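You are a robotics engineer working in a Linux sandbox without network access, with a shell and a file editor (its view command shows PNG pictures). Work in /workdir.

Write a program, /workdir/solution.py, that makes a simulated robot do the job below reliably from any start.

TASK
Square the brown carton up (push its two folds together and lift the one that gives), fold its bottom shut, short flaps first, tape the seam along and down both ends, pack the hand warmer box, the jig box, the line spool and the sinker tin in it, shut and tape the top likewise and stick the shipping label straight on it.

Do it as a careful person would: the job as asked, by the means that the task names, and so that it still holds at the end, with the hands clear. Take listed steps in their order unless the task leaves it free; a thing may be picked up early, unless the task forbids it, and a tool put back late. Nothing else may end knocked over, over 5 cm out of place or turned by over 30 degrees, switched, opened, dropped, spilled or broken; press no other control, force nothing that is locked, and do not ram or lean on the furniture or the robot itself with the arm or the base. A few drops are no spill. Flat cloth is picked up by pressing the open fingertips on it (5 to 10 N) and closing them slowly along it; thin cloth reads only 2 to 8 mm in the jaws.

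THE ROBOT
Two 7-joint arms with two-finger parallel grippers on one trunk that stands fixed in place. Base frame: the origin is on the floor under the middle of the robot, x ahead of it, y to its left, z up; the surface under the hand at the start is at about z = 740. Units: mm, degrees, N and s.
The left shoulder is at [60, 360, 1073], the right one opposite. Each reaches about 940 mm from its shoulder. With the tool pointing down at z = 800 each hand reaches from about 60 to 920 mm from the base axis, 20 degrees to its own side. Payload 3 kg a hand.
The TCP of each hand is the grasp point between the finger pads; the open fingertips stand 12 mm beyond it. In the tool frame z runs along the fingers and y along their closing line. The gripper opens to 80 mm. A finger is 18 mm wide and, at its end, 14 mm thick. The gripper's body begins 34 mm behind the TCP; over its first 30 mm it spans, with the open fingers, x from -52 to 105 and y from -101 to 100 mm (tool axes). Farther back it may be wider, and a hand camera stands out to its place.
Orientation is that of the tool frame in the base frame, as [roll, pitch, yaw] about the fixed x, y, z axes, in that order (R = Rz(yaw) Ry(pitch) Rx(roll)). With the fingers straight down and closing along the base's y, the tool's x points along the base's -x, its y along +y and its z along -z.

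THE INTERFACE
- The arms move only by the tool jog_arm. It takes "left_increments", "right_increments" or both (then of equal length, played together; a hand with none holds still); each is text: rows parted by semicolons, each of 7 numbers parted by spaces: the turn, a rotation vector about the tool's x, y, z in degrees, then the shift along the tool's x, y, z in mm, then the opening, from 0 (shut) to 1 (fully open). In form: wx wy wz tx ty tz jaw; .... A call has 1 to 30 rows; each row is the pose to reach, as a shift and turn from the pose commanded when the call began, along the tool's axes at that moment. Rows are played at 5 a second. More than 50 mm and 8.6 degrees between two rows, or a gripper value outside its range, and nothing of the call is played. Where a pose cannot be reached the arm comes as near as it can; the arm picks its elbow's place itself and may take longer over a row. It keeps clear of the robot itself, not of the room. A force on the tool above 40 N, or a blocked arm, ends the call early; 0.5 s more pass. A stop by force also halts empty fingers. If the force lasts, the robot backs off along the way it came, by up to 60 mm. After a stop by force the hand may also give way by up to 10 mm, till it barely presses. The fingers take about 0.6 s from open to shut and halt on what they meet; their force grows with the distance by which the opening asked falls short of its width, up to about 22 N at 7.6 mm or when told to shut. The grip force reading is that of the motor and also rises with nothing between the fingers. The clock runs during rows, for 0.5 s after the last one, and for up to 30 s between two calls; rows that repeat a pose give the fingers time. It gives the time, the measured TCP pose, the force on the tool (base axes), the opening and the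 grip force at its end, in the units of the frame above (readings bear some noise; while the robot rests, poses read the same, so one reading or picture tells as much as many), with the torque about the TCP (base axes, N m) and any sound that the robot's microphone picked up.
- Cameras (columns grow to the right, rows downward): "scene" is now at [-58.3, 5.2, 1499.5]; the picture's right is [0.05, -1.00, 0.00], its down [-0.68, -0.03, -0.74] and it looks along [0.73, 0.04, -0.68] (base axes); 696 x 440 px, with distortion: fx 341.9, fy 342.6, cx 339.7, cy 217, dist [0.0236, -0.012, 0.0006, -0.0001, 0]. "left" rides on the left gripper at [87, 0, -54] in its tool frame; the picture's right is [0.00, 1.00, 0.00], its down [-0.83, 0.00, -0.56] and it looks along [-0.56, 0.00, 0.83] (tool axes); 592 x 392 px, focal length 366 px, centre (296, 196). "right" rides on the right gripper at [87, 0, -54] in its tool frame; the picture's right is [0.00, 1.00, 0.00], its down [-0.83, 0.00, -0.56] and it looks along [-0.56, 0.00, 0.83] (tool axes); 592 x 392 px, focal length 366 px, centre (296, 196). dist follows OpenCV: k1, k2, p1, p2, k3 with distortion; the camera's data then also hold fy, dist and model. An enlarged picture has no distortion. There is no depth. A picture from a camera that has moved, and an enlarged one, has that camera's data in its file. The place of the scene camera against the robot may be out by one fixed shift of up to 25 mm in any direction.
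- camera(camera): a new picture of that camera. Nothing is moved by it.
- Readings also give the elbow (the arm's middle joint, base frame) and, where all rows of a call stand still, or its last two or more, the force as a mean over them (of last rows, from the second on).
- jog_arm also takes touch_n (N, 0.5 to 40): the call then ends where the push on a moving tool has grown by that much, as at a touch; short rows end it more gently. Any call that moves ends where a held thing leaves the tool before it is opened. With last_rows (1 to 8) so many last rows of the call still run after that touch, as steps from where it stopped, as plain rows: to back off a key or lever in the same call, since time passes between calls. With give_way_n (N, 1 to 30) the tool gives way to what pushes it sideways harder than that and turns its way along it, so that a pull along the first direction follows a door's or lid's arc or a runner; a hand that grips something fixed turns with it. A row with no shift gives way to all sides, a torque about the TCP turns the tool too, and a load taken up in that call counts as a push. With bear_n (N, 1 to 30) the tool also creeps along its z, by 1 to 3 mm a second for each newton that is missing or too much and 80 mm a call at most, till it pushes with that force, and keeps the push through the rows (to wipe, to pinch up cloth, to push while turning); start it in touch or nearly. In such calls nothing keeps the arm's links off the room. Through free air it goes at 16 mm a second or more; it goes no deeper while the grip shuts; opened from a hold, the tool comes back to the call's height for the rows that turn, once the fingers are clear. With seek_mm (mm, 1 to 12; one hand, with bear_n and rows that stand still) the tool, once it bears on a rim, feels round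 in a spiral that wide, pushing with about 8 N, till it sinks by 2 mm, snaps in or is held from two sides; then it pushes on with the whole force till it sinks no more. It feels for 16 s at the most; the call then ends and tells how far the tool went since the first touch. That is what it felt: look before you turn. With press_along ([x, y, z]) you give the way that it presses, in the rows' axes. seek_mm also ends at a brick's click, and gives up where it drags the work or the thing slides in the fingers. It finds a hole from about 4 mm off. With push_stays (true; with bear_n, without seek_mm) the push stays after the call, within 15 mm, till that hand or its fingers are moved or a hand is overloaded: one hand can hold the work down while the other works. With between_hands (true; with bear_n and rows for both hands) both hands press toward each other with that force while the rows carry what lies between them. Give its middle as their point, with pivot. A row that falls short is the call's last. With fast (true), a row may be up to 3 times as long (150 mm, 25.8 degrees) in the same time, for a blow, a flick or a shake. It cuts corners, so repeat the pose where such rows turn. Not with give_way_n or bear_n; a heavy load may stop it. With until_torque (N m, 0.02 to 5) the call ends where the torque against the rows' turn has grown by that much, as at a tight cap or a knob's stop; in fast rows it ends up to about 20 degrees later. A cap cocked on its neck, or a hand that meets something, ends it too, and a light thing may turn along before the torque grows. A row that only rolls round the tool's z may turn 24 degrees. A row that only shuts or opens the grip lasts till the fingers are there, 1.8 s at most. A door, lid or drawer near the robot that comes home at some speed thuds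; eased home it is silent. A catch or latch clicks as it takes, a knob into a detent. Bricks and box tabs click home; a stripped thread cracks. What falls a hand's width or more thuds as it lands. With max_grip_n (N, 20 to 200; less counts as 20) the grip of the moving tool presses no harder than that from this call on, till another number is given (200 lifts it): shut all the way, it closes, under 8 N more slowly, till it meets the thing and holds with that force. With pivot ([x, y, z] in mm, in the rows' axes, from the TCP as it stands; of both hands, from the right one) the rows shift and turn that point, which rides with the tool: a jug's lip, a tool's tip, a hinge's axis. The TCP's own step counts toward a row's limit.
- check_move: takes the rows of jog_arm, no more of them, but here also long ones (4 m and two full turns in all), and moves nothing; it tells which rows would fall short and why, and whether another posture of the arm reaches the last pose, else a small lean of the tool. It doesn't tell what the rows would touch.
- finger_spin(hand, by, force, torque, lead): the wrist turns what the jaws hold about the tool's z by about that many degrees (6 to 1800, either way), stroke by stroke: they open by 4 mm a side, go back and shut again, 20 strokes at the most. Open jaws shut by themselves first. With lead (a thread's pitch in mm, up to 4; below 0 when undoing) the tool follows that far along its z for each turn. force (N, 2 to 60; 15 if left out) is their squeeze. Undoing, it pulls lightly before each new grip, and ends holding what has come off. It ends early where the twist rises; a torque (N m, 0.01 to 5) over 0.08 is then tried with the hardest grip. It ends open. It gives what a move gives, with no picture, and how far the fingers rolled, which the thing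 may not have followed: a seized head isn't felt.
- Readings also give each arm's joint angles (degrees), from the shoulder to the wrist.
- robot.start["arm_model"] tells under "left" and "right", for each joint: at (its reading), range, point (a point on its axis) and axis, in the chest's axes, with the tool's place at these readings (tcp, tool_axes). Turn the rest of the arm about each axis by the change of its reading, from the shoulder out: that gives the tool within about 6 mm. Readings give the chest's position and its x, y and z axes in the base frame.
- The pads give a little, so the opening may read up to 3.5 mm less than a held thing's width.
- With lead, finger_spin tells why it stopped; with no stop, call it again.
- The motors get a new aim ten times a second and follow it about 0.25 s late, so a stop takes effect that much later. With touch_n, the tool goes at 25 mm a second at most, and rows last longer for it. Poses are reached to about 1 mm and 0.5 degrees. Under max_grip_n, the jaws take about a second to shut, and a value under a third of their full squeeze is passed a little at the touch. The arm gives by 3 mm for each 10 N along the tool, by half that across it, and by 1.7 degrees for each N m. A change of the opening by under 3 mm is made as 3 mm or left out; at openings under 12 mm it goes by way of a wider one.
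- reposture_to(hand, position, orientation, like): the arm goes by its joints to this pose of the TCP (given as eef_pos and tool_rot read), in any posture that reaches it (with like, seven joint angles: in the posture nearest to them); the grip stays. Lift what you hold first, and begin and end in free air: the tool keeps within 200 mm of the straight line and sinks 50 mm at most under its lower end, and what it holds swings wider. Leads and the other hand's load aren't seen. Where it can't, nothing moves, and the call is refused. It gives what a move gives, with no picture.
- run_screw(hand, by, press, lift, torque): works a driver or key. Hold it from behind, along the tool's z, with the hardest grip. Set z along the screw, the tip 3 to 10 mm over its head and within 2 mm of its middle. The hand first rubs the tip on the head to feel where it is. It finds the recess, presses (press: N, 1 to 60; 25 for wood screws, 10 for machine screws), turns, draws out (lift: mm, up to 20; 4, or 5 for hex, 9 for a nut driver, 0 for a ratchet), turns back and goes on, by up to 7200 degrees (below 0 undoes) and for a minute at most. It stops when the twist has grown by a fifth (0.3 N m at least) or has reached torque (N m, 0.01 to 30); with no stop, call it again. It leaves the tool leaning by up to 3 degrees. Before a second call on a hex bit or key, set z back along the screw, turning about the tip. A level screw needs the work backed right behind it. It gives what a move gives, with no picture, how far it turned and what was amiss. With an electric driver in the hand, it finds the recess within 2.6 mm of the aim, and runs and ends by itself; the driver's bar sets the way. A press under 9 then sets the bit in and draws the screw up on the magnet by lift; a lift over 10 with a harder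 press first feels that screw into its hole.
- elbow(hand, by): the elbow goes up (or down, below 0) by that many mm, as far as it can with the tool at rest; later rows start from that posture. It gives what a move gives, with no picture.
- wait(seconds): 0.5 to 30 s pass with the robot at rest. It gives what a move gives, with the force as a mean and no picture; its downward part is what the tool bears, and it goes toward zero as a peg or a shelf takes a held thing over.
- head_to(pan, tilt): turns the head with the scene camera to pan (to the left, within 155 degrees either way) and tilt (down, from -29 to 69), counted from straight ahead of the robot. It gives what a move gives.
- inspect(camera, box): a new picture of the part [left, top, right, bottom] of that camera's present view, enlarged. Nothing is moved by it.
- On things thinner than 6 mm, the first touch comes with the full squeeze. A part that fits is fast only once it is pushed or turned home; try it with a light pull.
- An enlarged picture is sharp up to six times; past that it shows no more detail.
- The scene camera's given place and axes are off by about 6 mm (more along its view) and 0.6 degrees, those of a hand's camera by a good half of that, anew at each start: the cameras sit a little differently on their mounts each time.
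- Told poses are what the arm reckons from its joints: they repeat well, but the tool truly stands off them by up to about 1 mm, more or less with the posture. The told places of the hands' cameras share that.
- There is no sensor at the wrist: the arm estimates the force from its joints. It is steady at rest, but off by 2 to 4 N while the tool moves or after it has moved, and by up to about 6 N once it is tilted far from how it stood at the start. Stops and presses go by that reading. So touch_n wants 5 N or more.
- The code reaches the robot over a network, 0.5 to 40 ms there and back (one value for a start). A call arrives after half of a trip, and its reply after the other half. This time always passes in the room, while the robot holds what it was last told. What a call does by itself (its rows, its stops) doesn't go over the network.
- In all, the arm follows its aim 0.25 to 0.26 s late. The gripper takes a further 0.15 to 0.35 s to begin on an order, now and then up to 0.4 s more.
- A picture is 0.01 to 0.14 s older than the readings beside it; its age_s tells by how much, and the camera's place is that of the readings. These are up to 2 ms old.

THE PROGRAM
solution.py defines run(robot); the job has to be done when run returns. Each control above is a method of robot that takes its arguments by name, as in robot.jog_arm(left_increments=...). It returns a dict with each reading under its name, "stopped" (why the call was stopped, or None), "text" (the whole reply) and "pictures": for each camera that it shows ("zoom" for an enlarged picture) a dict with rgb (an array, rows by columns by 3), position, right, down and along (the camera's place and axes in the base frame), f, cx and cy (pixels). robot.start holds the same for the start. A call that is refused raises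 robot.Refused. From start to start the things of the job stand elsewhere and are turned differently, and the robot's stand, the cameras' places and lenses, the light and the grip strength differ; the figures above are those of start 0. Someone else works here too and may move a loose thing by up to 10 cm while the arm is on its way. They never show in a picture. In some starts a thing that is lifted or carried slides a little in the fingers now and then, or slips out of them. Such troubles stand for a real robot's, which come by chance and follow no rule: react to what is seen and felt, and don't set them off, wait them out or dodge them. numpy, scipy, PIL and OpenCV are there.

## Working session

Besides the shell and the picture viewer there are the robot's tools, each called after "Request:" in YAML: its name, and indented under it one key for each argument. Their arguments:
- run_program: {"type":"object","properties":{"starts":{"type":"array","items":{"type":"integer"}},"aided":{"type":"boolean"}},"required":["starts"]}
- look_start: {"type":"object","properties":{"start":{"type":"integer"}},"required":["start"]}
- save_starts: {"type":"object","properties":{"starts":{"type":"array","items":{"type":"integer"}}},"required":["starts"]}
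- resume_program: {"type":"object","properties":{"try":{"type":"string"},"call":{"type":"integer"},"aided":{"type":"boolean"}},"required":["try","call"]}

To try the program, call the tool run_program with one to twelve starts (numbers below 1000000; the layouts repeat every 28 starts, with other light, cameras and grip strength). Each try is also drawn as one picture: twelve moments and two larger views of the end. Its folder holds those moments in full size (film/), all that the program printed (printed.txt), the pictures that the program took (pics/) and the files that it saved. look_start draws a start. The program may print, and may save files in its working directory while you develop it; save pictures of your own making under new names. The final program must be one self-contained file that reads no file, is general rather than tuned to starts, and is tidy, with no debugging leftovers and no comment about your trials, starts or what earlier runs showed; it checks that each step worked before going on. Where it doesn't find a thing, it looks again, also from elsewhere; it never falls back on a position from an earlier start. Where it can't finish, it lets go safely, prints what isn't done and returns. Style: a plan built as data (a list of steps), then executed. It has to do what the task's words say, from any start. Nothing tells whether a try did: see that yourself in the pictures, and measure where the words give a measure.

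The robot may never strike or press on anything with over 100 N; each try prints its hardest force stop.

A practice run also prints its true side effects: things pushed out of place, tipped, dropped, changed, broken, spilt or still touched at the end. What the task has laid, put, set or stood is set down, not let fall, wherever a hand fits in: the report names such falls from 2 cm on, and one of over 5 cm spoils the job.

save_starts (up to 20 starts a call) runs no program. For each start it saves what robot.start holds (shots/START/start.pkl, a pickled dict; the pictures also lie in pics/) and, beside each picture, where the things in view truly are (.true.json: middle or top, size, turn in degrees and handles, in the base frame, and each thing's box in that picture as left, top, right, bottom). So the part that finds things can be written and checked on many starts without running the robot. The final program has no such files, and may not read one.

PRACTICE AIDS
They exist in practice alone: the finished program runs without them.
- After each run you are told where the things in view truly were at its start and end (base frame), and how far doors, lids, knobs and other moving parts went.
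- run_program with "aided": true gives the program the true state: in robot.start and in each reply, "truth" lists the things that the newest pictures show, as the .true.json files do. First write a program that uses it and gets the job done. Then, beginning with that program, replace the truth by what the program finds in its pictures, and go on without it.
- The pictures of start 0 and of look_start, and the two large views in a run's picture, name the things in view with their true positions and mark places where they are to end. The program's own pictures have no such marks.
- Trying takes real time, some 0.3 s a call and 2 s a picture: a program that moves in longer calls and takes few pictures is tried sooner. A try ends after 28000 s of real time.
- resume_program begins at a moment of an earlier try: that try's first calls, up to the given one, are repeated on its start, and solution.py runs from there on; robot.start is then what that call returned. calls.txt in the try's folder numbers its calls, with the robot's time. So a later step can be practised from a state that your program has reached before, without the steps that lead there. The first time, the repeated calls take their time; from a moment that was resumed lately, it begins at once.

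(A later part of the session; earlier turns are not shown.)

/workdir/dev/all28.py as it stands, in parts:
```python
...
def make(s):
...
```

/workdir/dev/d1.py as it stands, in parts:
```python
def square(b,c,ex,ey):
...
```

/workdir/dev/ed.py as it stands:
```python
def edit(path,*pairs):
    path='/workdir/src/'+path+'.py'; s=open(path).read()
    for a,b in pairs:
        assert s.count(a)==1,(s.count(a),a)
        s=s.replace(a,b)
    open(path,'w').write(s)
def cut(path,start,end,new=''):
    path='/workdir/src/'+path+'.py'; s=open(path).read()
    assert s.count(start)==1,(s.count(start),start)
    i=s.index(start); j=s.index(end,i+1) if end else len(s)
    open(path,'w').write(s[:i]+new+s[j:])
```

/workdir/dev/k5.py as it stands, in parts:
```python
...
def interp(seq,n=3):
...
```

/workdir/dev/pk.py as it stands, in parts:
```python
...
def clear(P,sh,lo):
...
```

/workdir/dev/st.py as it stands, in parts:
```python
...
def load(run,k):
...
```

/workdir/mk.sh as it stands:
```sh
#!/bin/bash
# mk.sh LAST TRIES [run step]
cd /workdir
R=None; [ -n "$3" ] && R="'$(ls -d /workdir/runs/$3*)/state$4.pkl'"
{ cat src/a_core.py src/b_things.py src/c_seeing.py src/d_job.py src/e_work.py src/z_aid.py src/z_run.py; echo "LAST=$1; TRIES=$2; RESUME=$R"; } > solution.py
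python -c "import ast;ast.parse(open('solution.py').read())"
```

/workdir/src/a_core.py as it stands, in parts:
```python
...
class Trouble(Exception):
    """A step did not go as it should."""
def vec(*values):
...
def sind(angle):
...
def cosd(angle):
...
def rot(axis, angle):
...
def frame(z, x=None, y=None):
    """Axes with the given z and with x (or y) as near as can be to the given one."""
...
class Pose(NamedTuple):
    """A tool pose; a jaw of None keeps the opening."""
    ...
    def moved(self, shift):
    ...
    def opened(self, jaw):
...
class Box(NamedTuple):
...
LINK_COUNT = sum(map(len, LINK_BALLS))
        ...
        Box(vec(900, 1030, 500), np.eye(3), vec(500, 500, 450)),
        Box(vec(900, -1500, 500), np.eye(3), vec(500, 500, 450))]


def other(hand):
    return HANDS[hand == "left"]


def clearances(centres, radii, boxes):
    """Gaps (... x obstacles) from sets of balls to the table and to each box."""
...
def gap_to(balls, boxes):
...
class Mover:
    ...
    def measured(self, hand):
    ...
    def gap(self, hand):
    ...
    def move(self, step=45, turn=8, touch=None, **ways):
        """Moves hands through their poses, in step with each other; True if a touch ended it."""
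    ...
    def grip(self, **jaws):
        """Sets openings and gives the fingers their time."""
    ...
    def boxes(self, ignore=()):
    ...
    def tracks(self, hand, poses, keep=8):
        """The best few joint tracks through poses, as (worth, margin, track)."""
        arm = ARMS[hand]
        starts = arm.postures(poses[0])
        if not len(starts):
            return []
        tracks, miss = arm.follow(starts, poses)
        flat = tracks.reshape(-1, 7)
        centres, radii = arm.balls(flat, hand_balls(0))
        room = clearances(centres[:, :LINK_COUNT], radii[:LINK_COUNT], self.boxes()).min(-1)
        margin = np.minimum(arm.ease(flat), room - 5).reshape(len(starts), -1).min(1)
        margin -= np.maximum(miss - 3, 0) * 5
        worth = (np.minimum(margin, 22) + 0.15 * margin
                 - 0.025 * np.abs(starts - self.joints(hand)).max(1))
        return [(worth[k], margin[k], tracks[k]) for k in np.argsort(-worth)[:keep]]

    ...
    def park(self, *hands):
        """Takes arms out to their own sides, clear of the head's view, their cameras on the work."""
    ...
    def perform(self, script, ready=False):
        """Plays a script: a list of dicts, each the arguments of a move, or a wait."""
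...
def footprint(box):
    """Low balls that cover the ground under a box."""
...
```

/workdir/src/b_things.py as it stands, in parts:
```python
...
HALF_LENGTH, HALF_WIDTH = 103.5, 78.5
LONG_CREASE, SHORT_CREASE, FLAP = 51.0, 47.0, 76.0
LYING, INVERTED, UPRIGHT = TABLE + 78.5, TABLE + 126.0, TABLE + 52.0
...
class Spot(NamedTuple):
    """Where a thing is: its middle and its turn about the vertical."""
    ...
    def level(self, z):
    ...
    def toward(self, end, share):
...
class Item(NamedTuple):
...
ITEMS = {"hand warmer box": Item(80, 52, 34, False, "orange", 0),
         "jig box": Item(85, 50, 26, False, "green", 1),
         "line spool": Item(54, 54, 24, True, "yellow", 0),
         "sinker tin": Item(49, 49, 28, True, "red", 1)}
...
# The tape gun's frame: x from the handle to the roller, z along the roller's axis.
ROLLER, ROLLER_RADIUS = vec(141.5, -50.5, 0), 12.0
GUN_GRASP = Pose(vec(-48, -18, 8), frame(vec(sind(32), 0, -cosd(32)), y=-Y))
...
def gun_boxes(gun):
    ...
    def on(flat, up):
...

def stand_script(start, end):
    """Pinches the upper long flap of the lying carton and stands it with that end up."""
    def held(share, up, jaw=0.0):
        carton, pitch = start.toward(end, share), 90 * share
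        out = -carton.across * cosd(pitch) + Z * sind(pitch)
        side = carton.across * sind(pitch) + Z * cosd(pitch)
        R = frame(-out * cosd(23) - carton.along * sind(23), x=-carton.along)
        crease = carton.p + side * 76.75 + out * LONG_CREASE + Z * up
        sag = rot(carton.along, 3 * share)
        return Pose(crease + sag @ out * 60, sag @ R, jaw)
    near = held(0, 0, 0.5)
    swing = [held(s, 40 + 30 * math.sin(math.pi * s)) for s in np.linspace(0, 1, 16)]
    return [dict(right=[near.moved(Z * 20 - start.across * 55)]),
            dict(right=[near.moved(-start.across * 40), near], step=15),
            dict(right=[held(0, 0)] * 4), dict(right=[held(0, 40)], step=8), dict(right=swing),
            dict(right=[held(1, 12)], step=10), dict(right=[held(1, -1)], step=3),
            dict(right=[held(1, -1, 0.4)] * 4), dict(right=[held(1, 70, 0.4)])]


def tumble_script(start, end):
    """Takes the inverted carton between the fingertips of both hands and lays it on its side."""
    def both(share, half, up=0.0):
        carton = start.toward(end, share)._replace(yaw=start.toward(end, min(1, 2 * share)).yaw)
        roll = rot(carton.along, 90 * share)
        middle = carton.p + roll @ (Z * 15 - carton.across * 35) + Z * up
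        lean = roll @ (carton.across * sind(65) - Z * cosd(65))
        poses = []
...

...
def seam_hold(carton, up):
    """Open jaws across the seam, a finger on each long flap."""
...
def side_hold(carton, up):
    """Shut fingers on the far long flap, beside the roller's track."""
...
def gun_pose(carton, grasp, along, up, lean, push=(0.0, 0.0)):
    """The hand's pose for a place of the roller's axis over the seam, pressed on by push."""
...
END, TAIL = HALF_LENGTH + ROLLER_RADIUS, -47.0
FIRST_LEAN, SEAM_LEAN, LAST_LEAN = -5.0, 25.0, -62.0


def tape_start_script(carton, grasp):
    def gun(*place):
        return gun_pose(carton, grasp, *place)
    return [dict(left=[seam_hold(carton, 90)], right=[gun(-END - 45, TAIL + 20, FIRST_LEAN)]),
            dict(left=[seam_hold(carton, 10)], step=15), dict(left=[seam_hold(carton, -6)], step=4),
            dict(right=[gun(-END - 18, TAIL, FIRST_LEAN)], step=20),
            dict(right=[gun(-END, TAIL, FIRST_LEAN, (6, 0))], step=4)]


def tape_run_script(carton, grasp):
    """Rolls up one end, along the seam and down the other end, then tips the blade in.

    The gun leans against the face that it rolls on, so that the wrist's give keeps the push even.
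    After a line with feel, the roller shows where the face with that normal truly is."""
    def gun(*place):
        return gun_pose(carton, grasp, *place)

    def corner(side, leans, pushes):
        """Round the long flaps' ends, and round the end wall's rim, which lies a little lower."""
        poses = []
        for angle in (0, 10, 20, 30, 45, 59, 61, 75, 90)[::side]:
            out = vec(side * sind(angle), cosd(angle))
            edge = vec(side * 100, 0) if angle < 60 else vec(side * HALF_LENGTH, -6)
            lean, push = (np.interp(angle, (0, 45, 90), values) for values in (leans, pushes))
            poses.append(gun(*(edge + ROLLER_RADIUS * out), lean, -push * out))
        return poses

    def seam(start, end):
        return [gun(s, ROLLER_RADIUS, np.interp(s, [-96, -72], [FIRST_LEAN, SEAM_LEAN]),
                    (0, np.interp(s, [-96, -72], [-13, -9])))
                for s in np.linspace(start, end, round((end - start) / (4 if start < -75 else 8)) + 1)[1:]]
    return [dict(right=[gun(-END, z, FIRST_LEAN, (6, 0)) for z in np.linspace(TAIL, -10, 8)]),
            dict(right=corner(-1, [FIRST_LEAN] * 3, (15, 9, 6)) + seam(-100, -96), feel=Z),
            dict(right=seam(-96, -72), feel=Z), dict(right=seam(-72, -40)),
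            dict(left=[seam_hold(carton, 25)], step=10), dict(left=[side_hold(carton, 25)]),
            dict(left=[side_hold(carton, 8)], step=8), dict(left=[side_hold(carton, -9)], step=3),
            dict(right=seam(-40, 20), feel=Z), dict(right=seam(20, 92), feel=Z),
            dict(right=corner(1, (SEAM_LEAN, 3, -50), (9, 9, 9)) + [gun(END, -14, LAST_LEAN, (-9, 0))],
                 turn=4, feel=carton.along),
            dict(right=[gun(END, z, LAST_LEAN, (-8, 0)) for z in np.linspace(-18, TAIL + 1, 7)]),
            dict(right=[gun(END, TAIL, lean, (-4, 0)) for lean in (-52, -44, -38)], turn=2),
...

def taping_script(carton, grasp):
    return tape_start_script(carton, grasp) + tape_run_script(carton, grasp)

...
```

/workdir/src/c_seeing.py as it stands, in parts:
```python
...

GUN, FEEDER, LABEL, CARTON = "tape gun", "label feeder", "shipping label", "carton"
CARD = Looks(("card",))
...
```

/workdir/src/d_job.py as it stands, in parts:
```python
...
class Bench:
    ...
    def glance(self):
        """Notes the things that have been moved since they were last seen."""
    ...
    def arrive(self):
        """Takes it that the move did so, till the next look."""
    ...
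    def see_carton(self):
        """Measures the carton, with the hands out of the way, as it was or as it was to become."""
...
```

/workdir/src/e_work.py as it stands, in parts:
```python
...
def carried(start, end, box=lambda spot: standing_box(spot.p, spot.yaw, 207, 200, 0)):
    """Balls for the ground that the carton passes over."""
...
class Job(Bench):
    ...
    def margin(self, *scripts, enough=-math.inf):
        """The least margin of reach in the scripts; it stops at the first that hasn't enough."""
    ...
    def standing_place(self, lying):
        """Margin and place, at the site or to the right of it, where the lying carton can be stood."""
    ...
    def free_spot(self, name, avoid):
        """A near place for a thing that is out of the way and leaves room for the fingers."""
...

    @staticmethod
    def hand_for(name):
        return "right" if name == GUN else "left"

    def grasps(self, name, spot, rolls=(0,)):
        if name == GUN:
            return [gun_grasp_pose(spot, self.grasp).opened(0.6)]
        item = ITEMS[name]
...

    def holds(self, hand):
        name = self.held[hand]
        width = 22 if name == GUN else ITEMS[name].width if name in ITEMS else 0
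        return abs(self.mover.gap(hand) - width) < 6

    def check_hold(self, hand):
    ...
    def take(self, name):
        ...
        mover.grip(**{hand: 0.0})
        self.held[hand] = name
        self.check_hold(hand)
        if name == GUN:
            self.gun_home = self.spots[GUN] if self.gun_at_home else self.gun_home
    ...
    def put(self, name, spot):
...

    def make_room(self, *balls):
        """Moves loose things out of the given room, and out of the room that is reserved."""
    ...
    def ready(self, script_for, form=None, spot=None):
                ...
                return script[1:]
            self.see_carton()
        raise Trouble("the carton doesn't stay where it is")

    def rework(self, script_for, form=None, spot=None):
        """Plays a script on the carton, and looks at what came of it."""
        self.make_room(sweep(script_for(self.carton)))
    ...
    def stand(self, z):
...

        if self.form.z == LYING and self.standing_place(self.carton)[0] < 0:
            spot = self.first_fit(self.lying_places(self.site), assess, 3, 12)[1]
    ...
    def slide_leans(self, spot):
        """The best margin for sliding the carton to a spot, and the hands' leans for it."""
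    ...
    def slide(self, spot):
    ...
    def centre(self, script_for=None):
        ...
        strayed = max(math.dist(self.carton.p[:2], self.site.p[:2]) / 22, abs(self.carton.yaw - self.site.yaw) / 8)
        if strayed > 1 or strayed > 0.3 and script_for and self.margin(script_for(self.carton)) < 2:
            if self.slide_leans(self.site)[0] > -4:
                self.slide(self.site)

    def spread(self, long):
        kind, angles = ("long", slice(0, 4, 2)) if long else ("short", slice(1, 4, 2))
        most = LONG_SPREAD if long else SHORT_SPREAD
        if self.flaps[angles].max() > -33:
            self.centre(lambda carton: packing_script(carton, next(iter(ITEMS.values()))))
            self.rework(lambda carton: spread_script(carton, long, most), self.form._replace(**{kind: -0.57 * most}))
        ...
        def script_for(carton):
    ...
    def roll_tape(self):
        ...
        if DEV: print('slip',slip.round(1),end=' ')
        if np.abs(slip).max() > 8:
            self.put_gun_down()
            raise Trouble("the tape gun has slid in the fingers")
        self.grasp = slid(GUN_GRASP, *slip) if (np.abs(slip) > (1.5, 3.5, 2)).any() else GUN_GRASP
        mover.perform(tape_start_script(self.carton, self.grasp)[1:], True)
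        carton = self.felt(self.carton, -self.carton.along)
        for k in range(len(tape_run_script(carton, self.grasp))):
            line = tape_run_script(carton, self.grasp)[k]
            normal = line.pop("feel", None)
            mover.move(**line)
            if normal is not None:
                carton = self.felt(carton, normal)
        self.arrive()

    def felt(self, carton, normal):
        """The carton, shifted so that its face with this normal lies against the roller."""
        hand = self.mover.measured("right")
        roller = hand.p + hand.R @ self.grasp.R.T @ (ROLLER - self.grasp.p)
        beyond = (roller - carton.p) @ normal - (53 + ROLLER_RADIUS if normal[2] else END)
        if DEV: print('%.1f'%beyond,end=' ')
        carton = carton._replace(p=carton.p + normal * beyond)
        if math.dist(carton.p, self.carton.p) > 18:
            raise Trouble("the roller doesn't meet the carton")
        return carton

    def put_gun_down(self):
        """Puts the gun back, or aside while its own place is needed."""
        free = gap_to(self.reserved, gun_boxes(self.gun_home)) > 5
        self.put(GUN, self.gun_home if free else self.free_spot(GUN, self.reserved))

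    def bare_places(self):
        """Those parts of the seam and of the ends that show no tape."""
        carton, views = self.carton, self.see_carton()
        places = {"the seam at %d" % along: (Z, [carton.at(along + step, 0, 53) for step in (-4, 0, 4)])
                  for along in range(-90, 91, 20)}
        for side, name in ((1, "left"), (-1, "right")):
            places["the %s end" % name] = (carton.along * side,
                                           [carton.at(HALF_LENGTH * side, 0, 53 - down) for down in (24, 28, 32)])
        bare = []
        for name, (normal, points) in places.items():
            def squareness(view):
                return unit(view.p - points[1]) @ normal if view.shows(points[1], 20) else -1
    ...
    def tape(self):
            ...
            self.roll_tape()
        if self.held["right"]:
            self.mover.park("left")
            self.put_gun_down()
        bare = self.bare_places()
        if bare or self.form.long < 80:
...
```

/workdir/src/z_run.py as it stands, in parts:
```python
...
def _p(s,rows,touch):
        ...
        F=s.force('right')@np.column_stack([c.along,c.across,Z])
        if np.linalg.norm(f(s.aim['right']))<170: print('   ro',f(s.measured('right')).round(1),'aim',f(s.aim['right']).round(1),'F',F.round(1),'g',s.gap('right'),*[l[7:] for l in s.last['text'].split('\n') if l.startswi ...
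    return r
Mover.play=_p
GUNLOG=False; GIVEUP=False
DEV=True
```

```bash
cd /workdir; python - <<'E'
exec(open('dev/ed.py').read())
edit('a_core',
('''        room = clearances(centres[:, :LINK_COUNT], radii[:LINK_COUNT], self.boxes()).min(-1)
''','''        links = centres[:, :LINK_COUNT], radii[:LINK_COUNT]
        room = np.minimum(clearances(*links, self.boxes(ignore=(CARTON,))).min(-1),
                          clearances(*links, self.boxes()).min(-1) + FOLDED_AWAY)
'''),
('''def other(hand):''','''# The carton's flaps are folded out of the way as the hands go, so the links may come nearer to it.
CARTON, FOLDED_AWAY = "carton", 25.0


def other(hand):'''),
('''        Box(vec(900, -1500, 500), np.eye(3), vec(500, 500, 450))]


''','''        Box(vec(900, -1500, 500), np.eye(3), vec(500, 500, 450))]

'''))
edit('c_seeing',('GUN, FEEDER, LABEL, CARTON = "tape gun", "label feeder", "shipping label", "carton"','GUN, FEEDER, LABEL = "tape gun", "label feeder", "shipping label"'))
cut('b_things','def stand_script(start, end):','def tumble_script','''def flap_pinch(carton, pitch, up, jaw=0.0):
    """The right hand on the long flap that is uppermost at a pitch of 0, and the far one at 90."""
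    out = -carton.across * cosd(pitch) + Z * sind(pitch)
    side = carton.across * sind(pitch) + Z * cosd(pitch)
    R = frame(-out * cosd(23) - carton.along * sind(23), x=-carton.along)
    crease = carton.p + side * 76.75 + out * LONG_CREASE + Z * up
    sag = rot(carton.along, pitch / 30)
    return Pose(crease + sag @ out * 60, sag @ R, jaw)


def set_down_script(end):
    return [dict(right=[flap_pinch(end, 90, 12)], step=10), dict(right=[flap_pinch(end, 90, -1)], step=3),
            dict(right=[flap_pinch(end, 90, -1, 0.4)] * 4), dict(right=[flap_pinch(end, 90, 70, 0.4)])]


def stand_script(start, end):
    """Pinches the upper long flap of the lying carton and stands it with that end up."""
    near = flap_pinch(start, 0, 0, 0.5)
    swing = [flap_pinch(start.toward(end, s), 90 * s, 40 + 30 * math.sin(math.pi * s)) for s in np.linspace(0, 1, 16)]
    return [dict(right=[near.moved(Z * 20 - start.across * 55)]),
            dict(right=[near.moved(-start.across * 40), near], step=15), dict(right=[near.opened(0.0)] * 4),
            dict(right=swing[:1], step=8), dict(right=swing), *set_down_script(end)]


def carry_script(start, end):
    """Takes the open tube along by a flap; squeezed by its ends, it would go out of square."""
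    return [dict(right=[flap_pinch(start, 90, 70, 0.5)]), dict(right=[flap_pinch(start, 90, 0, 0.5)], step=15),
            dict(right=[flap_pinch(start, 90, 0)] * 4), dict(right=[flap_pinch(start, 90, 15)], step=5),
            *set_down_script(end)]


''')
cut('b_things','def tape_start_script(carton, grasp):','def taping_script','''def tape_start_script(carton, grasp):
    def gun(*place):
        return gun_pose(carton, grasp, *place)
    return [dict(left=[seam_hold(carton, 90)], right=[gun(-END - 45, TAIL + 20, FIRST_LEAN)]),
            dict(left=[seam_hold(carton, 10)], step=15), dict(left=[seam_hold(carton, -9)], step=4),
            dict(right=[gun(-END - 18, TAIL, FIRST_LEAN)], step=20),
            dict(right=[gun(-END, TAIL, FIRST_LEAN, (6, 0))], step=4)]


def tape_run_script(carton, grasp):
    """Rolls up one end, along the seam and down the other end.

    The gun leans against the face that it rolls on, so that the wrist's give keeps the push even;
    it stays upright till it is well over the first corner, where a leaning gun would dig in.
    After a line with feel, the roller shows where the face with that normal truly is."""
    def gun(*place):
        return gun_pose(carton, grasp, *place)

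    def corner(side, leans, pushes, lead):
        """Round the long flaps' ends, and round the end wall's rim, which lies a little lower."""
        poses = []
        for angle in (0, 10, 20, 30, 45, 59, 61, 75, 90)[::side]:
            out = vec(side * sind(angle), cosd(angle))
            edge = vec(side * 100, 0) if angle < 60 else vec(side * HALF_LENGTH, -6)
            lean, push = (np.interp(angle, (0, 45, 90), values) for values in (leans, pushes))
            poses.append(gun(*(edge + ROLLER_RADIUS * out), lean, vec(lead * cosd(angle), 0) - push * out))
        return poses

    def seam(start, end):
        return [gun(s, ROLLER_RADIUS, np.interp(s, [-80, -48], [FIRST_LEAN, SEAM_LEAN]),
                    (np.interp(s, [-96, -48], [4.5, 0]), np.interp(s, [-80, -48], [-11, -9])))
                for s in np.linspace(start, end, round((end - start) / (4 if start < -50 else 8)) + 1)[1:]]
    return [dict(right=[gun(-END, z, FIRST_LEAN, (6, 0)) for z in np.linspace(TAIL, -10, 8)]),
            dict(right=corner(-1, [FIRST_LEAN] * 3, (10, 8, 6), 4.5) + seam(-100, -80), feel=Z),
            dict(right=seam(-80, -48), feel=Z), dict(right=seam(-48, -36)),
            dict(left=[seam_hold(carton, 25)], step=10), dict(left=[side_hold(carton, 25)]),
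            dict(left=[side_hold(carton, 8)], step=8), dict(left=[side_hold(carton, -10)], step=3),
            dict(right=seam(-36, 20), feel=Z), dict(right=seam(20, 92), feel=Z),
            dict(right=corner(1, (SEAM_LEAN, 3, -50), (9, 11, 13), 0) + [gun(END, -14, LAST_LEAN, (-13, 0))],
                 turn=4, feel=carton.along),
            dict(right=[gun(END, z, LAST_LEAN, (-9, 0)) for z in np.linspace(-18, TAIL + 1, 7)])]


def cut_script(carton, grasp, further=0.0):
    """Tips the gun till its blade cuts the tape."""
    return [dict(right=[gun_pose(carton, grasp, END - further / 2, TAIL, lean + further, (-4, 0))
                        for lean in (-52, -44, -38)], turn=2)]


def tape_end_script(carton, grasp):
    return [dict(right=[gun_pose(carton, grasp, END + 35, TAIL, -45)], step=5),
            dict(left=[side_hold(carton, 30).moved(carton.across * 10),
                       side_hold(carton, 110).moved(carton.across * 25)])]


''')
edit('b_things',('    return tape_start_script(carton, grasp) + tape_run_script(carton, grasp)','''    return [line for part in (tape_start_script, tape_run_script, cut_script, tape_end_script)
            for line in part(carton, grasp)]'''))
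cut('e_work','        mover.perform(tape_start_script(self.carton, self.grasp)[1:], True)','    def put_gun_down','''        mover.perform(tape_start_script(self.carton, self.grasp)[1:], True)
        carton = self.felt(self.carton, -self.carton.along)
        for k in range(len(tape_run_script(carton, self.grasp))):
            line = tape_run_script(carton, self.grasp)[k]
            normal = line.pop("feel", None)
            if self.roll(line) and normal is not None:
                carton = self.felt(carton, normal)
        mover.heard.clear()
        for further in (0, 5, 10):
            if "snap" not in "".join(mover.heard):
                self.roll(*cut_script(carton, self.grasp, further))
        mover.perform(tape_end_script(carton, self.grasp), True)
        self.arrive()

    def roll(self, line):
        """Plays a line of the taping; False if the roller caught. The tape ties the gun to the carton, so it goes on."""
        mover = self.mover
        try:
            mover.move(**line)
        except Trouble:
            self.check_hold("right")
            return False
        pried = "right" in line and mover.gap("right") > GUN_WIDTH + 2.5
        if pried:
            mover.shift("right", Z * 8, step=4)
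        return not pried

    def felt(self, carton, normal):
        """The carton, shifted so that its face with this normal lies against the roller."""
        hand = self.mover.measured("right")
        roller = hand.p + hand.R @ self.grasp.R.T @ (ROLLER - self.grasp.p)
        beyond = (roller - carton.p) @ normal - (53 + ROLLER_RADIUS if normal[2] else END)
        if DEV: print('%.1f'%beyond,end=' ')
        shift, most = carton.p + normal * beyond - self.carton.p, vec(12, 12, 6)
        return carton._replace(p=self.carton.p + np.clip(shift, -most, most))

''')
edit('b_things',('ROLLER, ROLLER_RADIUS = vec(141.5, -50.5, 0), 12.0','ROLLER, ROLLER_RADIUS, GUN_WIDTH = vec(141.5, -50.5, 0), 12.0, 22.0'))
edit('e_work',
('''        width = 22 if name == GUN else ITEMS[name].width if name in ITEMS else 0
        return abs(self.mover.gap(hand) - width) < 6
''','''        width = GUN_WIDTH if name == GUN else ITEMS[name].width if name in ITEMS else 0
        return self.mover.gap(hand) > width - 6
'''),
('''        self.held[hand] = name
        self.check_hold(hand)
''','''        if abs(mover.gap(hand) - self.thickness(name)) > 6:
            mover.grip(**{hand: grasp.jaw})
            raise Trouble("the fingers missed the %s" % name)
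        self.held[hand] = name
'''),
('''    def holds(self, hand):
        name = self.held[hand]
        width = GUN_WIDTH if name == GUN else ITEMS[name].width if name in ITEMS else 0
        return self.mover.gap(hand) > width - 6
''','''    @staticmethod
    def thickness(name):
        return GUN_WIDTH if name == GUN else ITEMS[name].width if name in ITEMS else 0

    def holds(self, hand):
        return self.mover.gap(hand) > self.thickness(self.held[hand]) - 6
'''),
('''        if np.abs(slip).max() > 8:
            self.put_gun_down()
''','''        if np.abs(slip).max() > 8:
'''),
('''        if self.held["right"]:
            self.mover.park("left")
            self.put_gun_down()
        bare''','''            self.mover.park("left")
            self.put_down(GUN)
        bare'''),
('''    def put_gun_down(self):
        """Puts the gun back, or aside while its own place is needed."""
        free = gap_to(self.reserved, gun_boxes(self.gun_home)) > 5
        self.put(GUN, self.gun_home if free else self.free_spot(GUN, self.reserved))

''',''),
('''    def make_room(self, *balls):''','''    def put_down(self, name):
        """Puts a held thing out of the way; the gun goes back to its own place unless that is needed."""
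        avoid = np.vstack([self.reserved, footprint(self.extent)])
        home = name == GUN and gap_to(avoid, gun_boxes(self.gun_home)) > 5
        self.put(name, self.gun_home if home else self.free_spot(name, avoid))

    def make_room(self, *balls):'''),
('''            self.see_carton()
            self.glance()
            for name in {*ITEMS, GUN} - {*self.spots, *self.packed, *self.held.values()}:''','''            self.see_carton()
            self.glance()
            for name in {*ITEMS, GUN} & {*self.held.values()}:
                self.put_down(name)
            for name in {*ITEMS, GUN} - {*self.spots, *self.packed}:'''),
('''        if strayed > 1 or strayed > 0.3 and script_for and self.margin(script_for(self.carton)) < 2:
            if self.slide_leans(self.site)[0] > -4:
                self.slide(self.site)
''','''        if strayed > 1 or strayed > 0.3 and script_for and self.margin(script_for(self.carton)) < 2:
            site = self.site.level(self.form.z)
            if self.form.z == INVERTED and self.flaps.max() < 25:
                if self.margin(carry_script(self.carton, site)) > -4:
                    self.make_room(carried(self.carton, site))
                    self.rework(lambda carton: carry_script(carton, site), spot=site)
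            elif self.slide_leans(site)[0] > -4:
                self.slide(site)
'''),
('''        if self.form.z == LYING and self.standing_place(self.carton)[0] < 0:''','''        if self.form.z == LYING and self.standing_place(self.carton)[0] < (0 if z == UPRIGHT else -6):'''),
)
E
grep -n "put_gun_down" src/*.py; python - <<'E'
import pickle
for r in ('061_start8','061_start14'):
    print(pickle.load(open('/workdir/runs/%s/state6.pkl'%r,'rb'))['n'])
E
sed -i 's/GUNLOG=False/GUNLOG=True/' src/z_run.py; ./mk.sh 6 1 061_start8 6
```

```text
247
271
```

Request:
resume_program:
  try: "061_start8"
  call: 247
  aided: true

```text
start 8: the program ran to its end; ended at 528 s after 66 calls; force stops 0; side effects: none; picture: runs/062_start8/film.png
truly, at the start (base frame, mm): brown carton middle [650.0, -275.0, 742.0], turned -90.0 degrees; hand warmer box middle [679.0, -59.0, 757.0], turned 100.0 degrees; brown carton inside top [605.0, -275.0, 818.0], turned -90.0 degrees; jig box middle [522.0, -41.0, 753.0], turned -115.0 degrees; line spool middle [749.0, 35.0, 752.0], turned -80.0 degrees; sinker tin middle [522.0, 67.0, 754.0], turned -108.0 degrees; shipping label middle [796.0, -90.0, 815.0], turned -93.0 degrees; brown carton front bottom flap middle [561.0, -275.0, 742.0], turned to 0.0 degrees (shut 90.0, open 0.0); brown carton back bottom flap middle [561.0, -425.0, 751.0], turned to 0.0 degrees (shut 90.0, open 0.0); brown carton left bottom flap middle [565.0, -250.0, 748.0], turned to 0.0 degrees (shut 90.0, open 0.0); brown carton left wall middle [650.0, -250.0, 748.0], turned to 2.0 degrees (shut 90.0, open 0.0); brown carton back wall middle [650.0, -425.0, 751.0], turned to 178.0 degrees (shut 90.0, open 0.0); brown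 carton left top flap middle [735.0, -250.0, 748.0], turned to 0.0 degrees (shut 90.0, open 0.0); brown carton front top flap middle [739.0, -275.0, 742.0], turned to 0.0 degrees (shut 90.0, open 0.0); brown carton back top flap middle [739.0, -425.0, 751.0], turned to 0.0 degrees (shut 90.0, open 0.0); label feeder middle [822.0, -91.0, 777.0], turned -93.0 degrees
truly, at the end (base frame, mm): brown carton middle [532.0, -96.0, 866.0], turned -59.0 degrees; hand warmer box middle [721.0, 197.0, 757.0], turned 180.0 degrees; brown carton inside top [598.0, -56.0, 911.0], turned -59.0 degrees; jig box middle [580.0, 241.0, 753.0], turned 90.0 degrees; line spool middle [762.0, 100.0, 752.0], turned -28.0 degrees; sinker tin middle [500.0, 180.0, 754.0], turned -82.0 degrees; shipping label middle [796.0, -90.0, 815.0], turned -93.0 degrees; brown carton right bottom flap middle [632.0, -112.0, 913.0], turned to 90.0 degrees (shut 90.0, open 0.0); brown carton right wall middle [651.0, -145.0, 866.0], turned to 88.9 degrees (shut 90.0, open 0.0); brown carton front bottom flap middle [565.0, -76.0, 917.0], turned to 90.3 degrees (shut 90.0, open 0.0); brown carton back bottom flap middle [633.0, -39.0, 917.0], turned to 90.3 degrees (shut 90.0, open 0.0); brown carton right top flap middle [651.0, -145.0, 782.0], turned to 0.0 degrees (shut 90.0, open 0.0); brown carton back wall middle [666.0, -20.0, 866.0], turned to 91.1 degrees (shut 90.0, open 0.0); brown carton left bottom flap middle [566.0, -3.0, 913.0], turned to 90.0 degrees (shut 90.0, open 0.0); label feeder middle [822.0, -91.0, 777.0], turned -93.0 degrees; leaflet middle [967.0, -411.0, 873.0], turned -95.0 degrees
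truly, parts that move: brown carton front bottom flap turns from 90 (shut) to 0 (open) degrees: 0 at the start, -1.4 to 90.3 on the way, 90.3 at the end; brown carton back bottom flap turns from 90 (shut) to 0 (open) degrees: 0 at the start, -3 to 90.3 on the way, 90.3 at the end; brown carton left bottom flap turns from 90 (shut) to 0 (open) degrees: 0 at the start, 0 to 146.1 on the way, 90 at the end; brown carton left wall turns from 90 (shut) to 0 (open) degrees: 2 at the start, 2 to 135.1 on the way, 88.9 at the end; brown carton back wall turns from 90 (shut) to 0 (open) degrees: 178 at the start, 45 to 178 on the way, 91.1 at the end; brown carton left top flap turns from 90 (shut) to 0 (open) degrees: 0 at the start, 0 to 0 on the way, -0 at the end; brown carton front top flap turns from 90 (shut) to 0 (open) degrees: 0 at the start, 0 to 1 on the way, 0.7 at the end; brown carton back top flap turns from 90 (shut) to 0 (open) degrees: 0 at the start, 0 to 1.3 on the way, 1.3 at the end
slip [ 1.1  0.1 -1.7]    ro [-133.5   -0.7  -47.2] aim [-133.5    0.   -47. ] F [ 0.5 -0.9 -5.1] g 21.8
   ro [-116.8   -0.5  -46.8] aim [-107.6   -0.   -46.5] F [-3.3 -0.6 -6.3] g 21.8 rip
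1.3    ro [-116.9   -0.7  -10.1] aim [-108.9   -0.    -9.5] F [-2.3 -0.5 -6. ] g 21.8 rip
   ro [-78.   -0.8  12.5] aim [-78.4  -0.5   9.7] F [ 0.7 -0.8  1.6] g 21.8 rip, rip
0.5    ro [-50.3  -0.6  11.9] aim [-53.9  -0.3   7.3] F [1.9 0.3 2.2] g 21.8 rip
-0.6    ro [-39.   -1.1  11.7] aim [-41.9  -0.3   6.7] F [-0.2 -0.7  3.8] g 21.8
   ro [17.2 -0.8 11.3] aim [14.1 -0.3  6.7] F [ 1.7 -1.1  2.3] g 21.8 rip, rip
-0.6    ro [89.9 -0.6 11.7] aim [86.1 -0.3  6.1] F [0.8 0.1 2.6] g 21.8 rip
0.4    ro [109.2  -1.3  -9.2] aim [106.   -0.5  -7.4] F [ 5.  -0.6 -3.9] g 22.2 rip
-5.0    ro [109.1  -0.5 -44.7] aim [103.5  -0.3 -41.5] F [ 6.7 -0.6 -3.2] g 22.2 rip
   ro [110.9  -0.6 -46.5] aim [ 1.049e+02 -1.000e-01 -4.550e+01] F [ 7.  -1.3 -3.3] g 22.2 snap
   ro [ 1.453e+02  1.000e-01 -4.790e+01] aim [144.2  -0.  -47.3] F [ 2.3 -1.5 -4.5] g 21.8
6@247 snap;
```

```bash
cd /workdir; sed -i "s/print('   ro',f(s.measured('right')).round(1),'aim',f(s.aim\['right'\]).round(1),'F',F.round(1)/print('   ro',f(s.measured('right')).round().astype(int),'aim',f(s.aim['right']).round().astype(int),'F',F.round().astype(int)/" src/z_run.py; ./mk.sh 17 1 061_start5 17
```

```text
(no output)
```

Request:
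resume_program:
  try: "061_start5"
  call: 534
  aided: true

```text
start 5: the program ran to its end; ended at 1035 s after 63 calls; force stops 0; side effects: hand warmer box was let fall 2 cm into its place; line spool was let fall 3 cm into its place; sinker tin was let fall 2 cm into its place; picture: runs/063_start5/film.png
truly, at the start (base frame, mm): hand warmer box middle [671.0, 143.0, 757.0], turned 179.0 degrees; brown carton inside top [655.0, -275.0, 818.0], turned -90.0 degrees; jig box middle [562.0, -116.0, 753.0], turned -97.0 degrees; line spool middle [578.0, 75.0, 752.0], turned 61.0 degrees; sinker tin middle [748.0, -6.0, 754.0], turned 147.0 degrees; shipping label middle [878.0, -162.0, 815.0], turned -89.0 degrees; brown carton back bottom flap middle [611.0, -425.0, 751.0], turned to 0.0 degrees (shut 90.0, open 0.0); brown carton front bottom flap middle [611.0, -275.0, 742.0], turned to 0.0 degrees (shut 90.0, open 0.0); brown carton left bottom flap middle [615.0, -250.0, 748.0], turned to 0.0 degrees (shut 90.0, open 0.0); brown carton back wall middle [700.0, -425.0, 751.0], turned to 178.0 degrees (shut 90.0, open 0.0); brown carton left wall middle [700.0, -250.0, 748.0], turned to 2.0 degrees (shut 90.0, open 0.0); brown carton back top flap middle [789.0, -425.0, 751.0], turned to 0.0 degrees (shut 90.0, open 0.0); brown carton left top flap middle [785.0, -250.0, 748.0], turned to 0.0 degrees (shut 90.0, open 0.0); brown carton front top flap middle [789.0, -275.0, 742.0], turned to 0.0 degrees (shut 90.0, open 0.0)
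truly, at the end (base frame, mm): brown carton middle [701.0, -17.0, 792.0], turned -61.0 degrees; hand warmer box middle [617.0, 6.0, 764.0], turned 45.0 degrees; shipping label middle [878.0, -162.0, 815.0], turned -89.0 degrees; brown carton right top flap middle [665.0, -111.0, 839.0], turned to 90.0 degrees (shut 90.0, open 0.0); brown carton right wall middle [684.0, -144.0, 792.0], turned to 89.6 degrees (shut 90.0, open 0.0); label feeder middle [904.0, -162.0, 777.0], turned -89.0 degrees; brown carton back top flap middle [601.0, -74.0, 843.0], turned to 90.1 degrees (shut 90.0, open 0.0); brown carton front top flap middle [668.0, -36.0, 843.0], turned to 90.3 degrees (shut 90.0, open 0.0); brown carton back wall middle [568.0, -93.0, 792.0], turned to 90.4 degrees (shut 90.0, open 0.0); brown carton left top flap middle [604.0, 1.0, 839.0], turned to 90.0 degrees (shut 90.0, open 0.0); brown carton left wall middle [585.0, 34.0, 792.0], turned to 89.6 degrees (shut 90.0, open 0.0); leaflet middle [1105.0, -441.0, 873.0], turned -87.0 degrees
truly, parts that move: brown carton back bottom flap turns from 90 (shut) to 0 (open) degrees: 0 at the start, -2.9 to 90.3 on the way, 90 at the end; brown carton front bottom flap turns from 90 (shut) to 0 (open) degrees: 0 at the start, 0 to 90.3 on the way, 90 at the end; brown carton left bottom flap turns from 90 (shut) to 0 (open) degrees: 0 at the start, 0 to 142.8 on the way, 89.7 at the end; brown carton back wall turns from 90 (shut) to 0 (open) degrees: 178 at the start, 45 to 178 on the way, 90.4 at the end; brown carton left wall turns from 90 (shut) to 0 (open) degrees: 2 at the start, 2 to 135.1 on the way, 89.6 at the end; brown carton back top flap turns from 90 (shut) to 0 (open) degrees: 0 at the start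, -87.6 to 90.3 on the way, 90.1 at the end; brown carton left top flap turns from 90 (shut) to 0 (open) degrees: 0 at the start, -81.3 to 138.6 on the way, 90 at the end; brown carton front top flap turns from 90 (shut) to 0 (open) degrees: 0 at the start, -87.8 to 90.3 on the way, 90.3 at the end
slip [ 0.6  0.5 -3.2]    ro [-133   -1  -46] aim [-134    0  -47] F [-1 -2 -4] g 21.9
   ro [-116    0  -46] aim [-108    0  -46] F [-5 -1 -5] g 22.1 rip
0.0    ro [-115   -1  -10] aim [-108    0   -9] F [-4 -1 -7] g 22.1 rip
   ro [-76   0  12] aim [-77  -1  10] F [-2 -1  3] g 22.0 rip, rip
0.5    ro [-49   0  12] aim [-53   0   7] F [ 0 -2  2] g 22.0 rip
-0.8    ro [-37   0  11] aim [-41   0   7] F [-2 -2  2] g 22.0
   ro [18  0 11] aim [15  0  7] F [-2 -1  1] g 22.0 rip
-0.8    ro [90 -1 10] aim [87  0  6] F [-4 -2  0] g 22.1 rip, rip
-0.7    ro [108  -1 -10] aim [107   0  -9] F [-1  0 -5] g 22.9
-7.3    ro [108  -1 -46] aim [103   0 -43] F [ 3 -1 -3] g 22.8 rip, snap, rip
   ro [109  -1 -48] aim [104   0 -47] F [ 3 -2 -6] g 22.8 snap
   ro [143   0 -48] aim [143   0 -49] F [-2 -2 -4] g 22.1
17@534 snap;
```

```bash
cd /workdir; cat > dev/g6.py <<'E'
exec(open('/workdir/dev/all28.py').read().split("def one")[0])
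job=make(7); job.mover.obstacles={}
for LAST_LEAN in (-62,-66,-70,-74):
    print(LAST_LEAN,end=': ')
    for x,y,a in ((580,-60,118),(580,-80,118),(600,-60,118),(630,-60,120),(650,-60,121),(660,-80,121),(680,-40,123),(600,-40,113),(650,-40,116)):
        print('/'.join('%.0f'%job.margin(taping_script(Spot(vec(x,y,z),a),GUN_GRASP)) for z in (UPRIGHT,INVERTED)),end='  ')
    print()
E
OMP_NUM_THREADS=1 python dev/g6.py; ls runs/063_start5/pics | tail -12
```

```text
-62: 11/16  11/16  11/17  11/16  12/15  12/12  12/10  15/18  12/18  
-66: 11/16  11/16  11/17  11/16  12/15  12/12  12/10  15/18  12/18  
-70: 11/16  11/16  11/17  11/16  12/15  12/12  12/10  15/18  12/18  
-74: 11/16  11/16  11/17  11/16  12/15  12/12  12/10  15/18  12/18  
612_right.json
612_right.png
647_right.json
647_right.png
650_zoom.json
650_zoom.png
651_zoom.json
651_zoom.png
652_zoom.json
652_zoom.png
655_right.json
655_right.png
```

```bash
cd /workdir; python - <<'E'
exec(open('dev/ed.py').read())
edit('b_things',("-5.0, 25.0, -62.0","-5.0, 25.0, -68.0"),("gun(END, z, LAST_LEAN, (-9, 0))","gun(END, z, LAST_LEAN, (-8, 0))"))
E
sed -i 's/GUNLOG=True/GUNLOG=False/' src/z_run.py; ./mk.sh 99 4
```

```text
(no output)
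```

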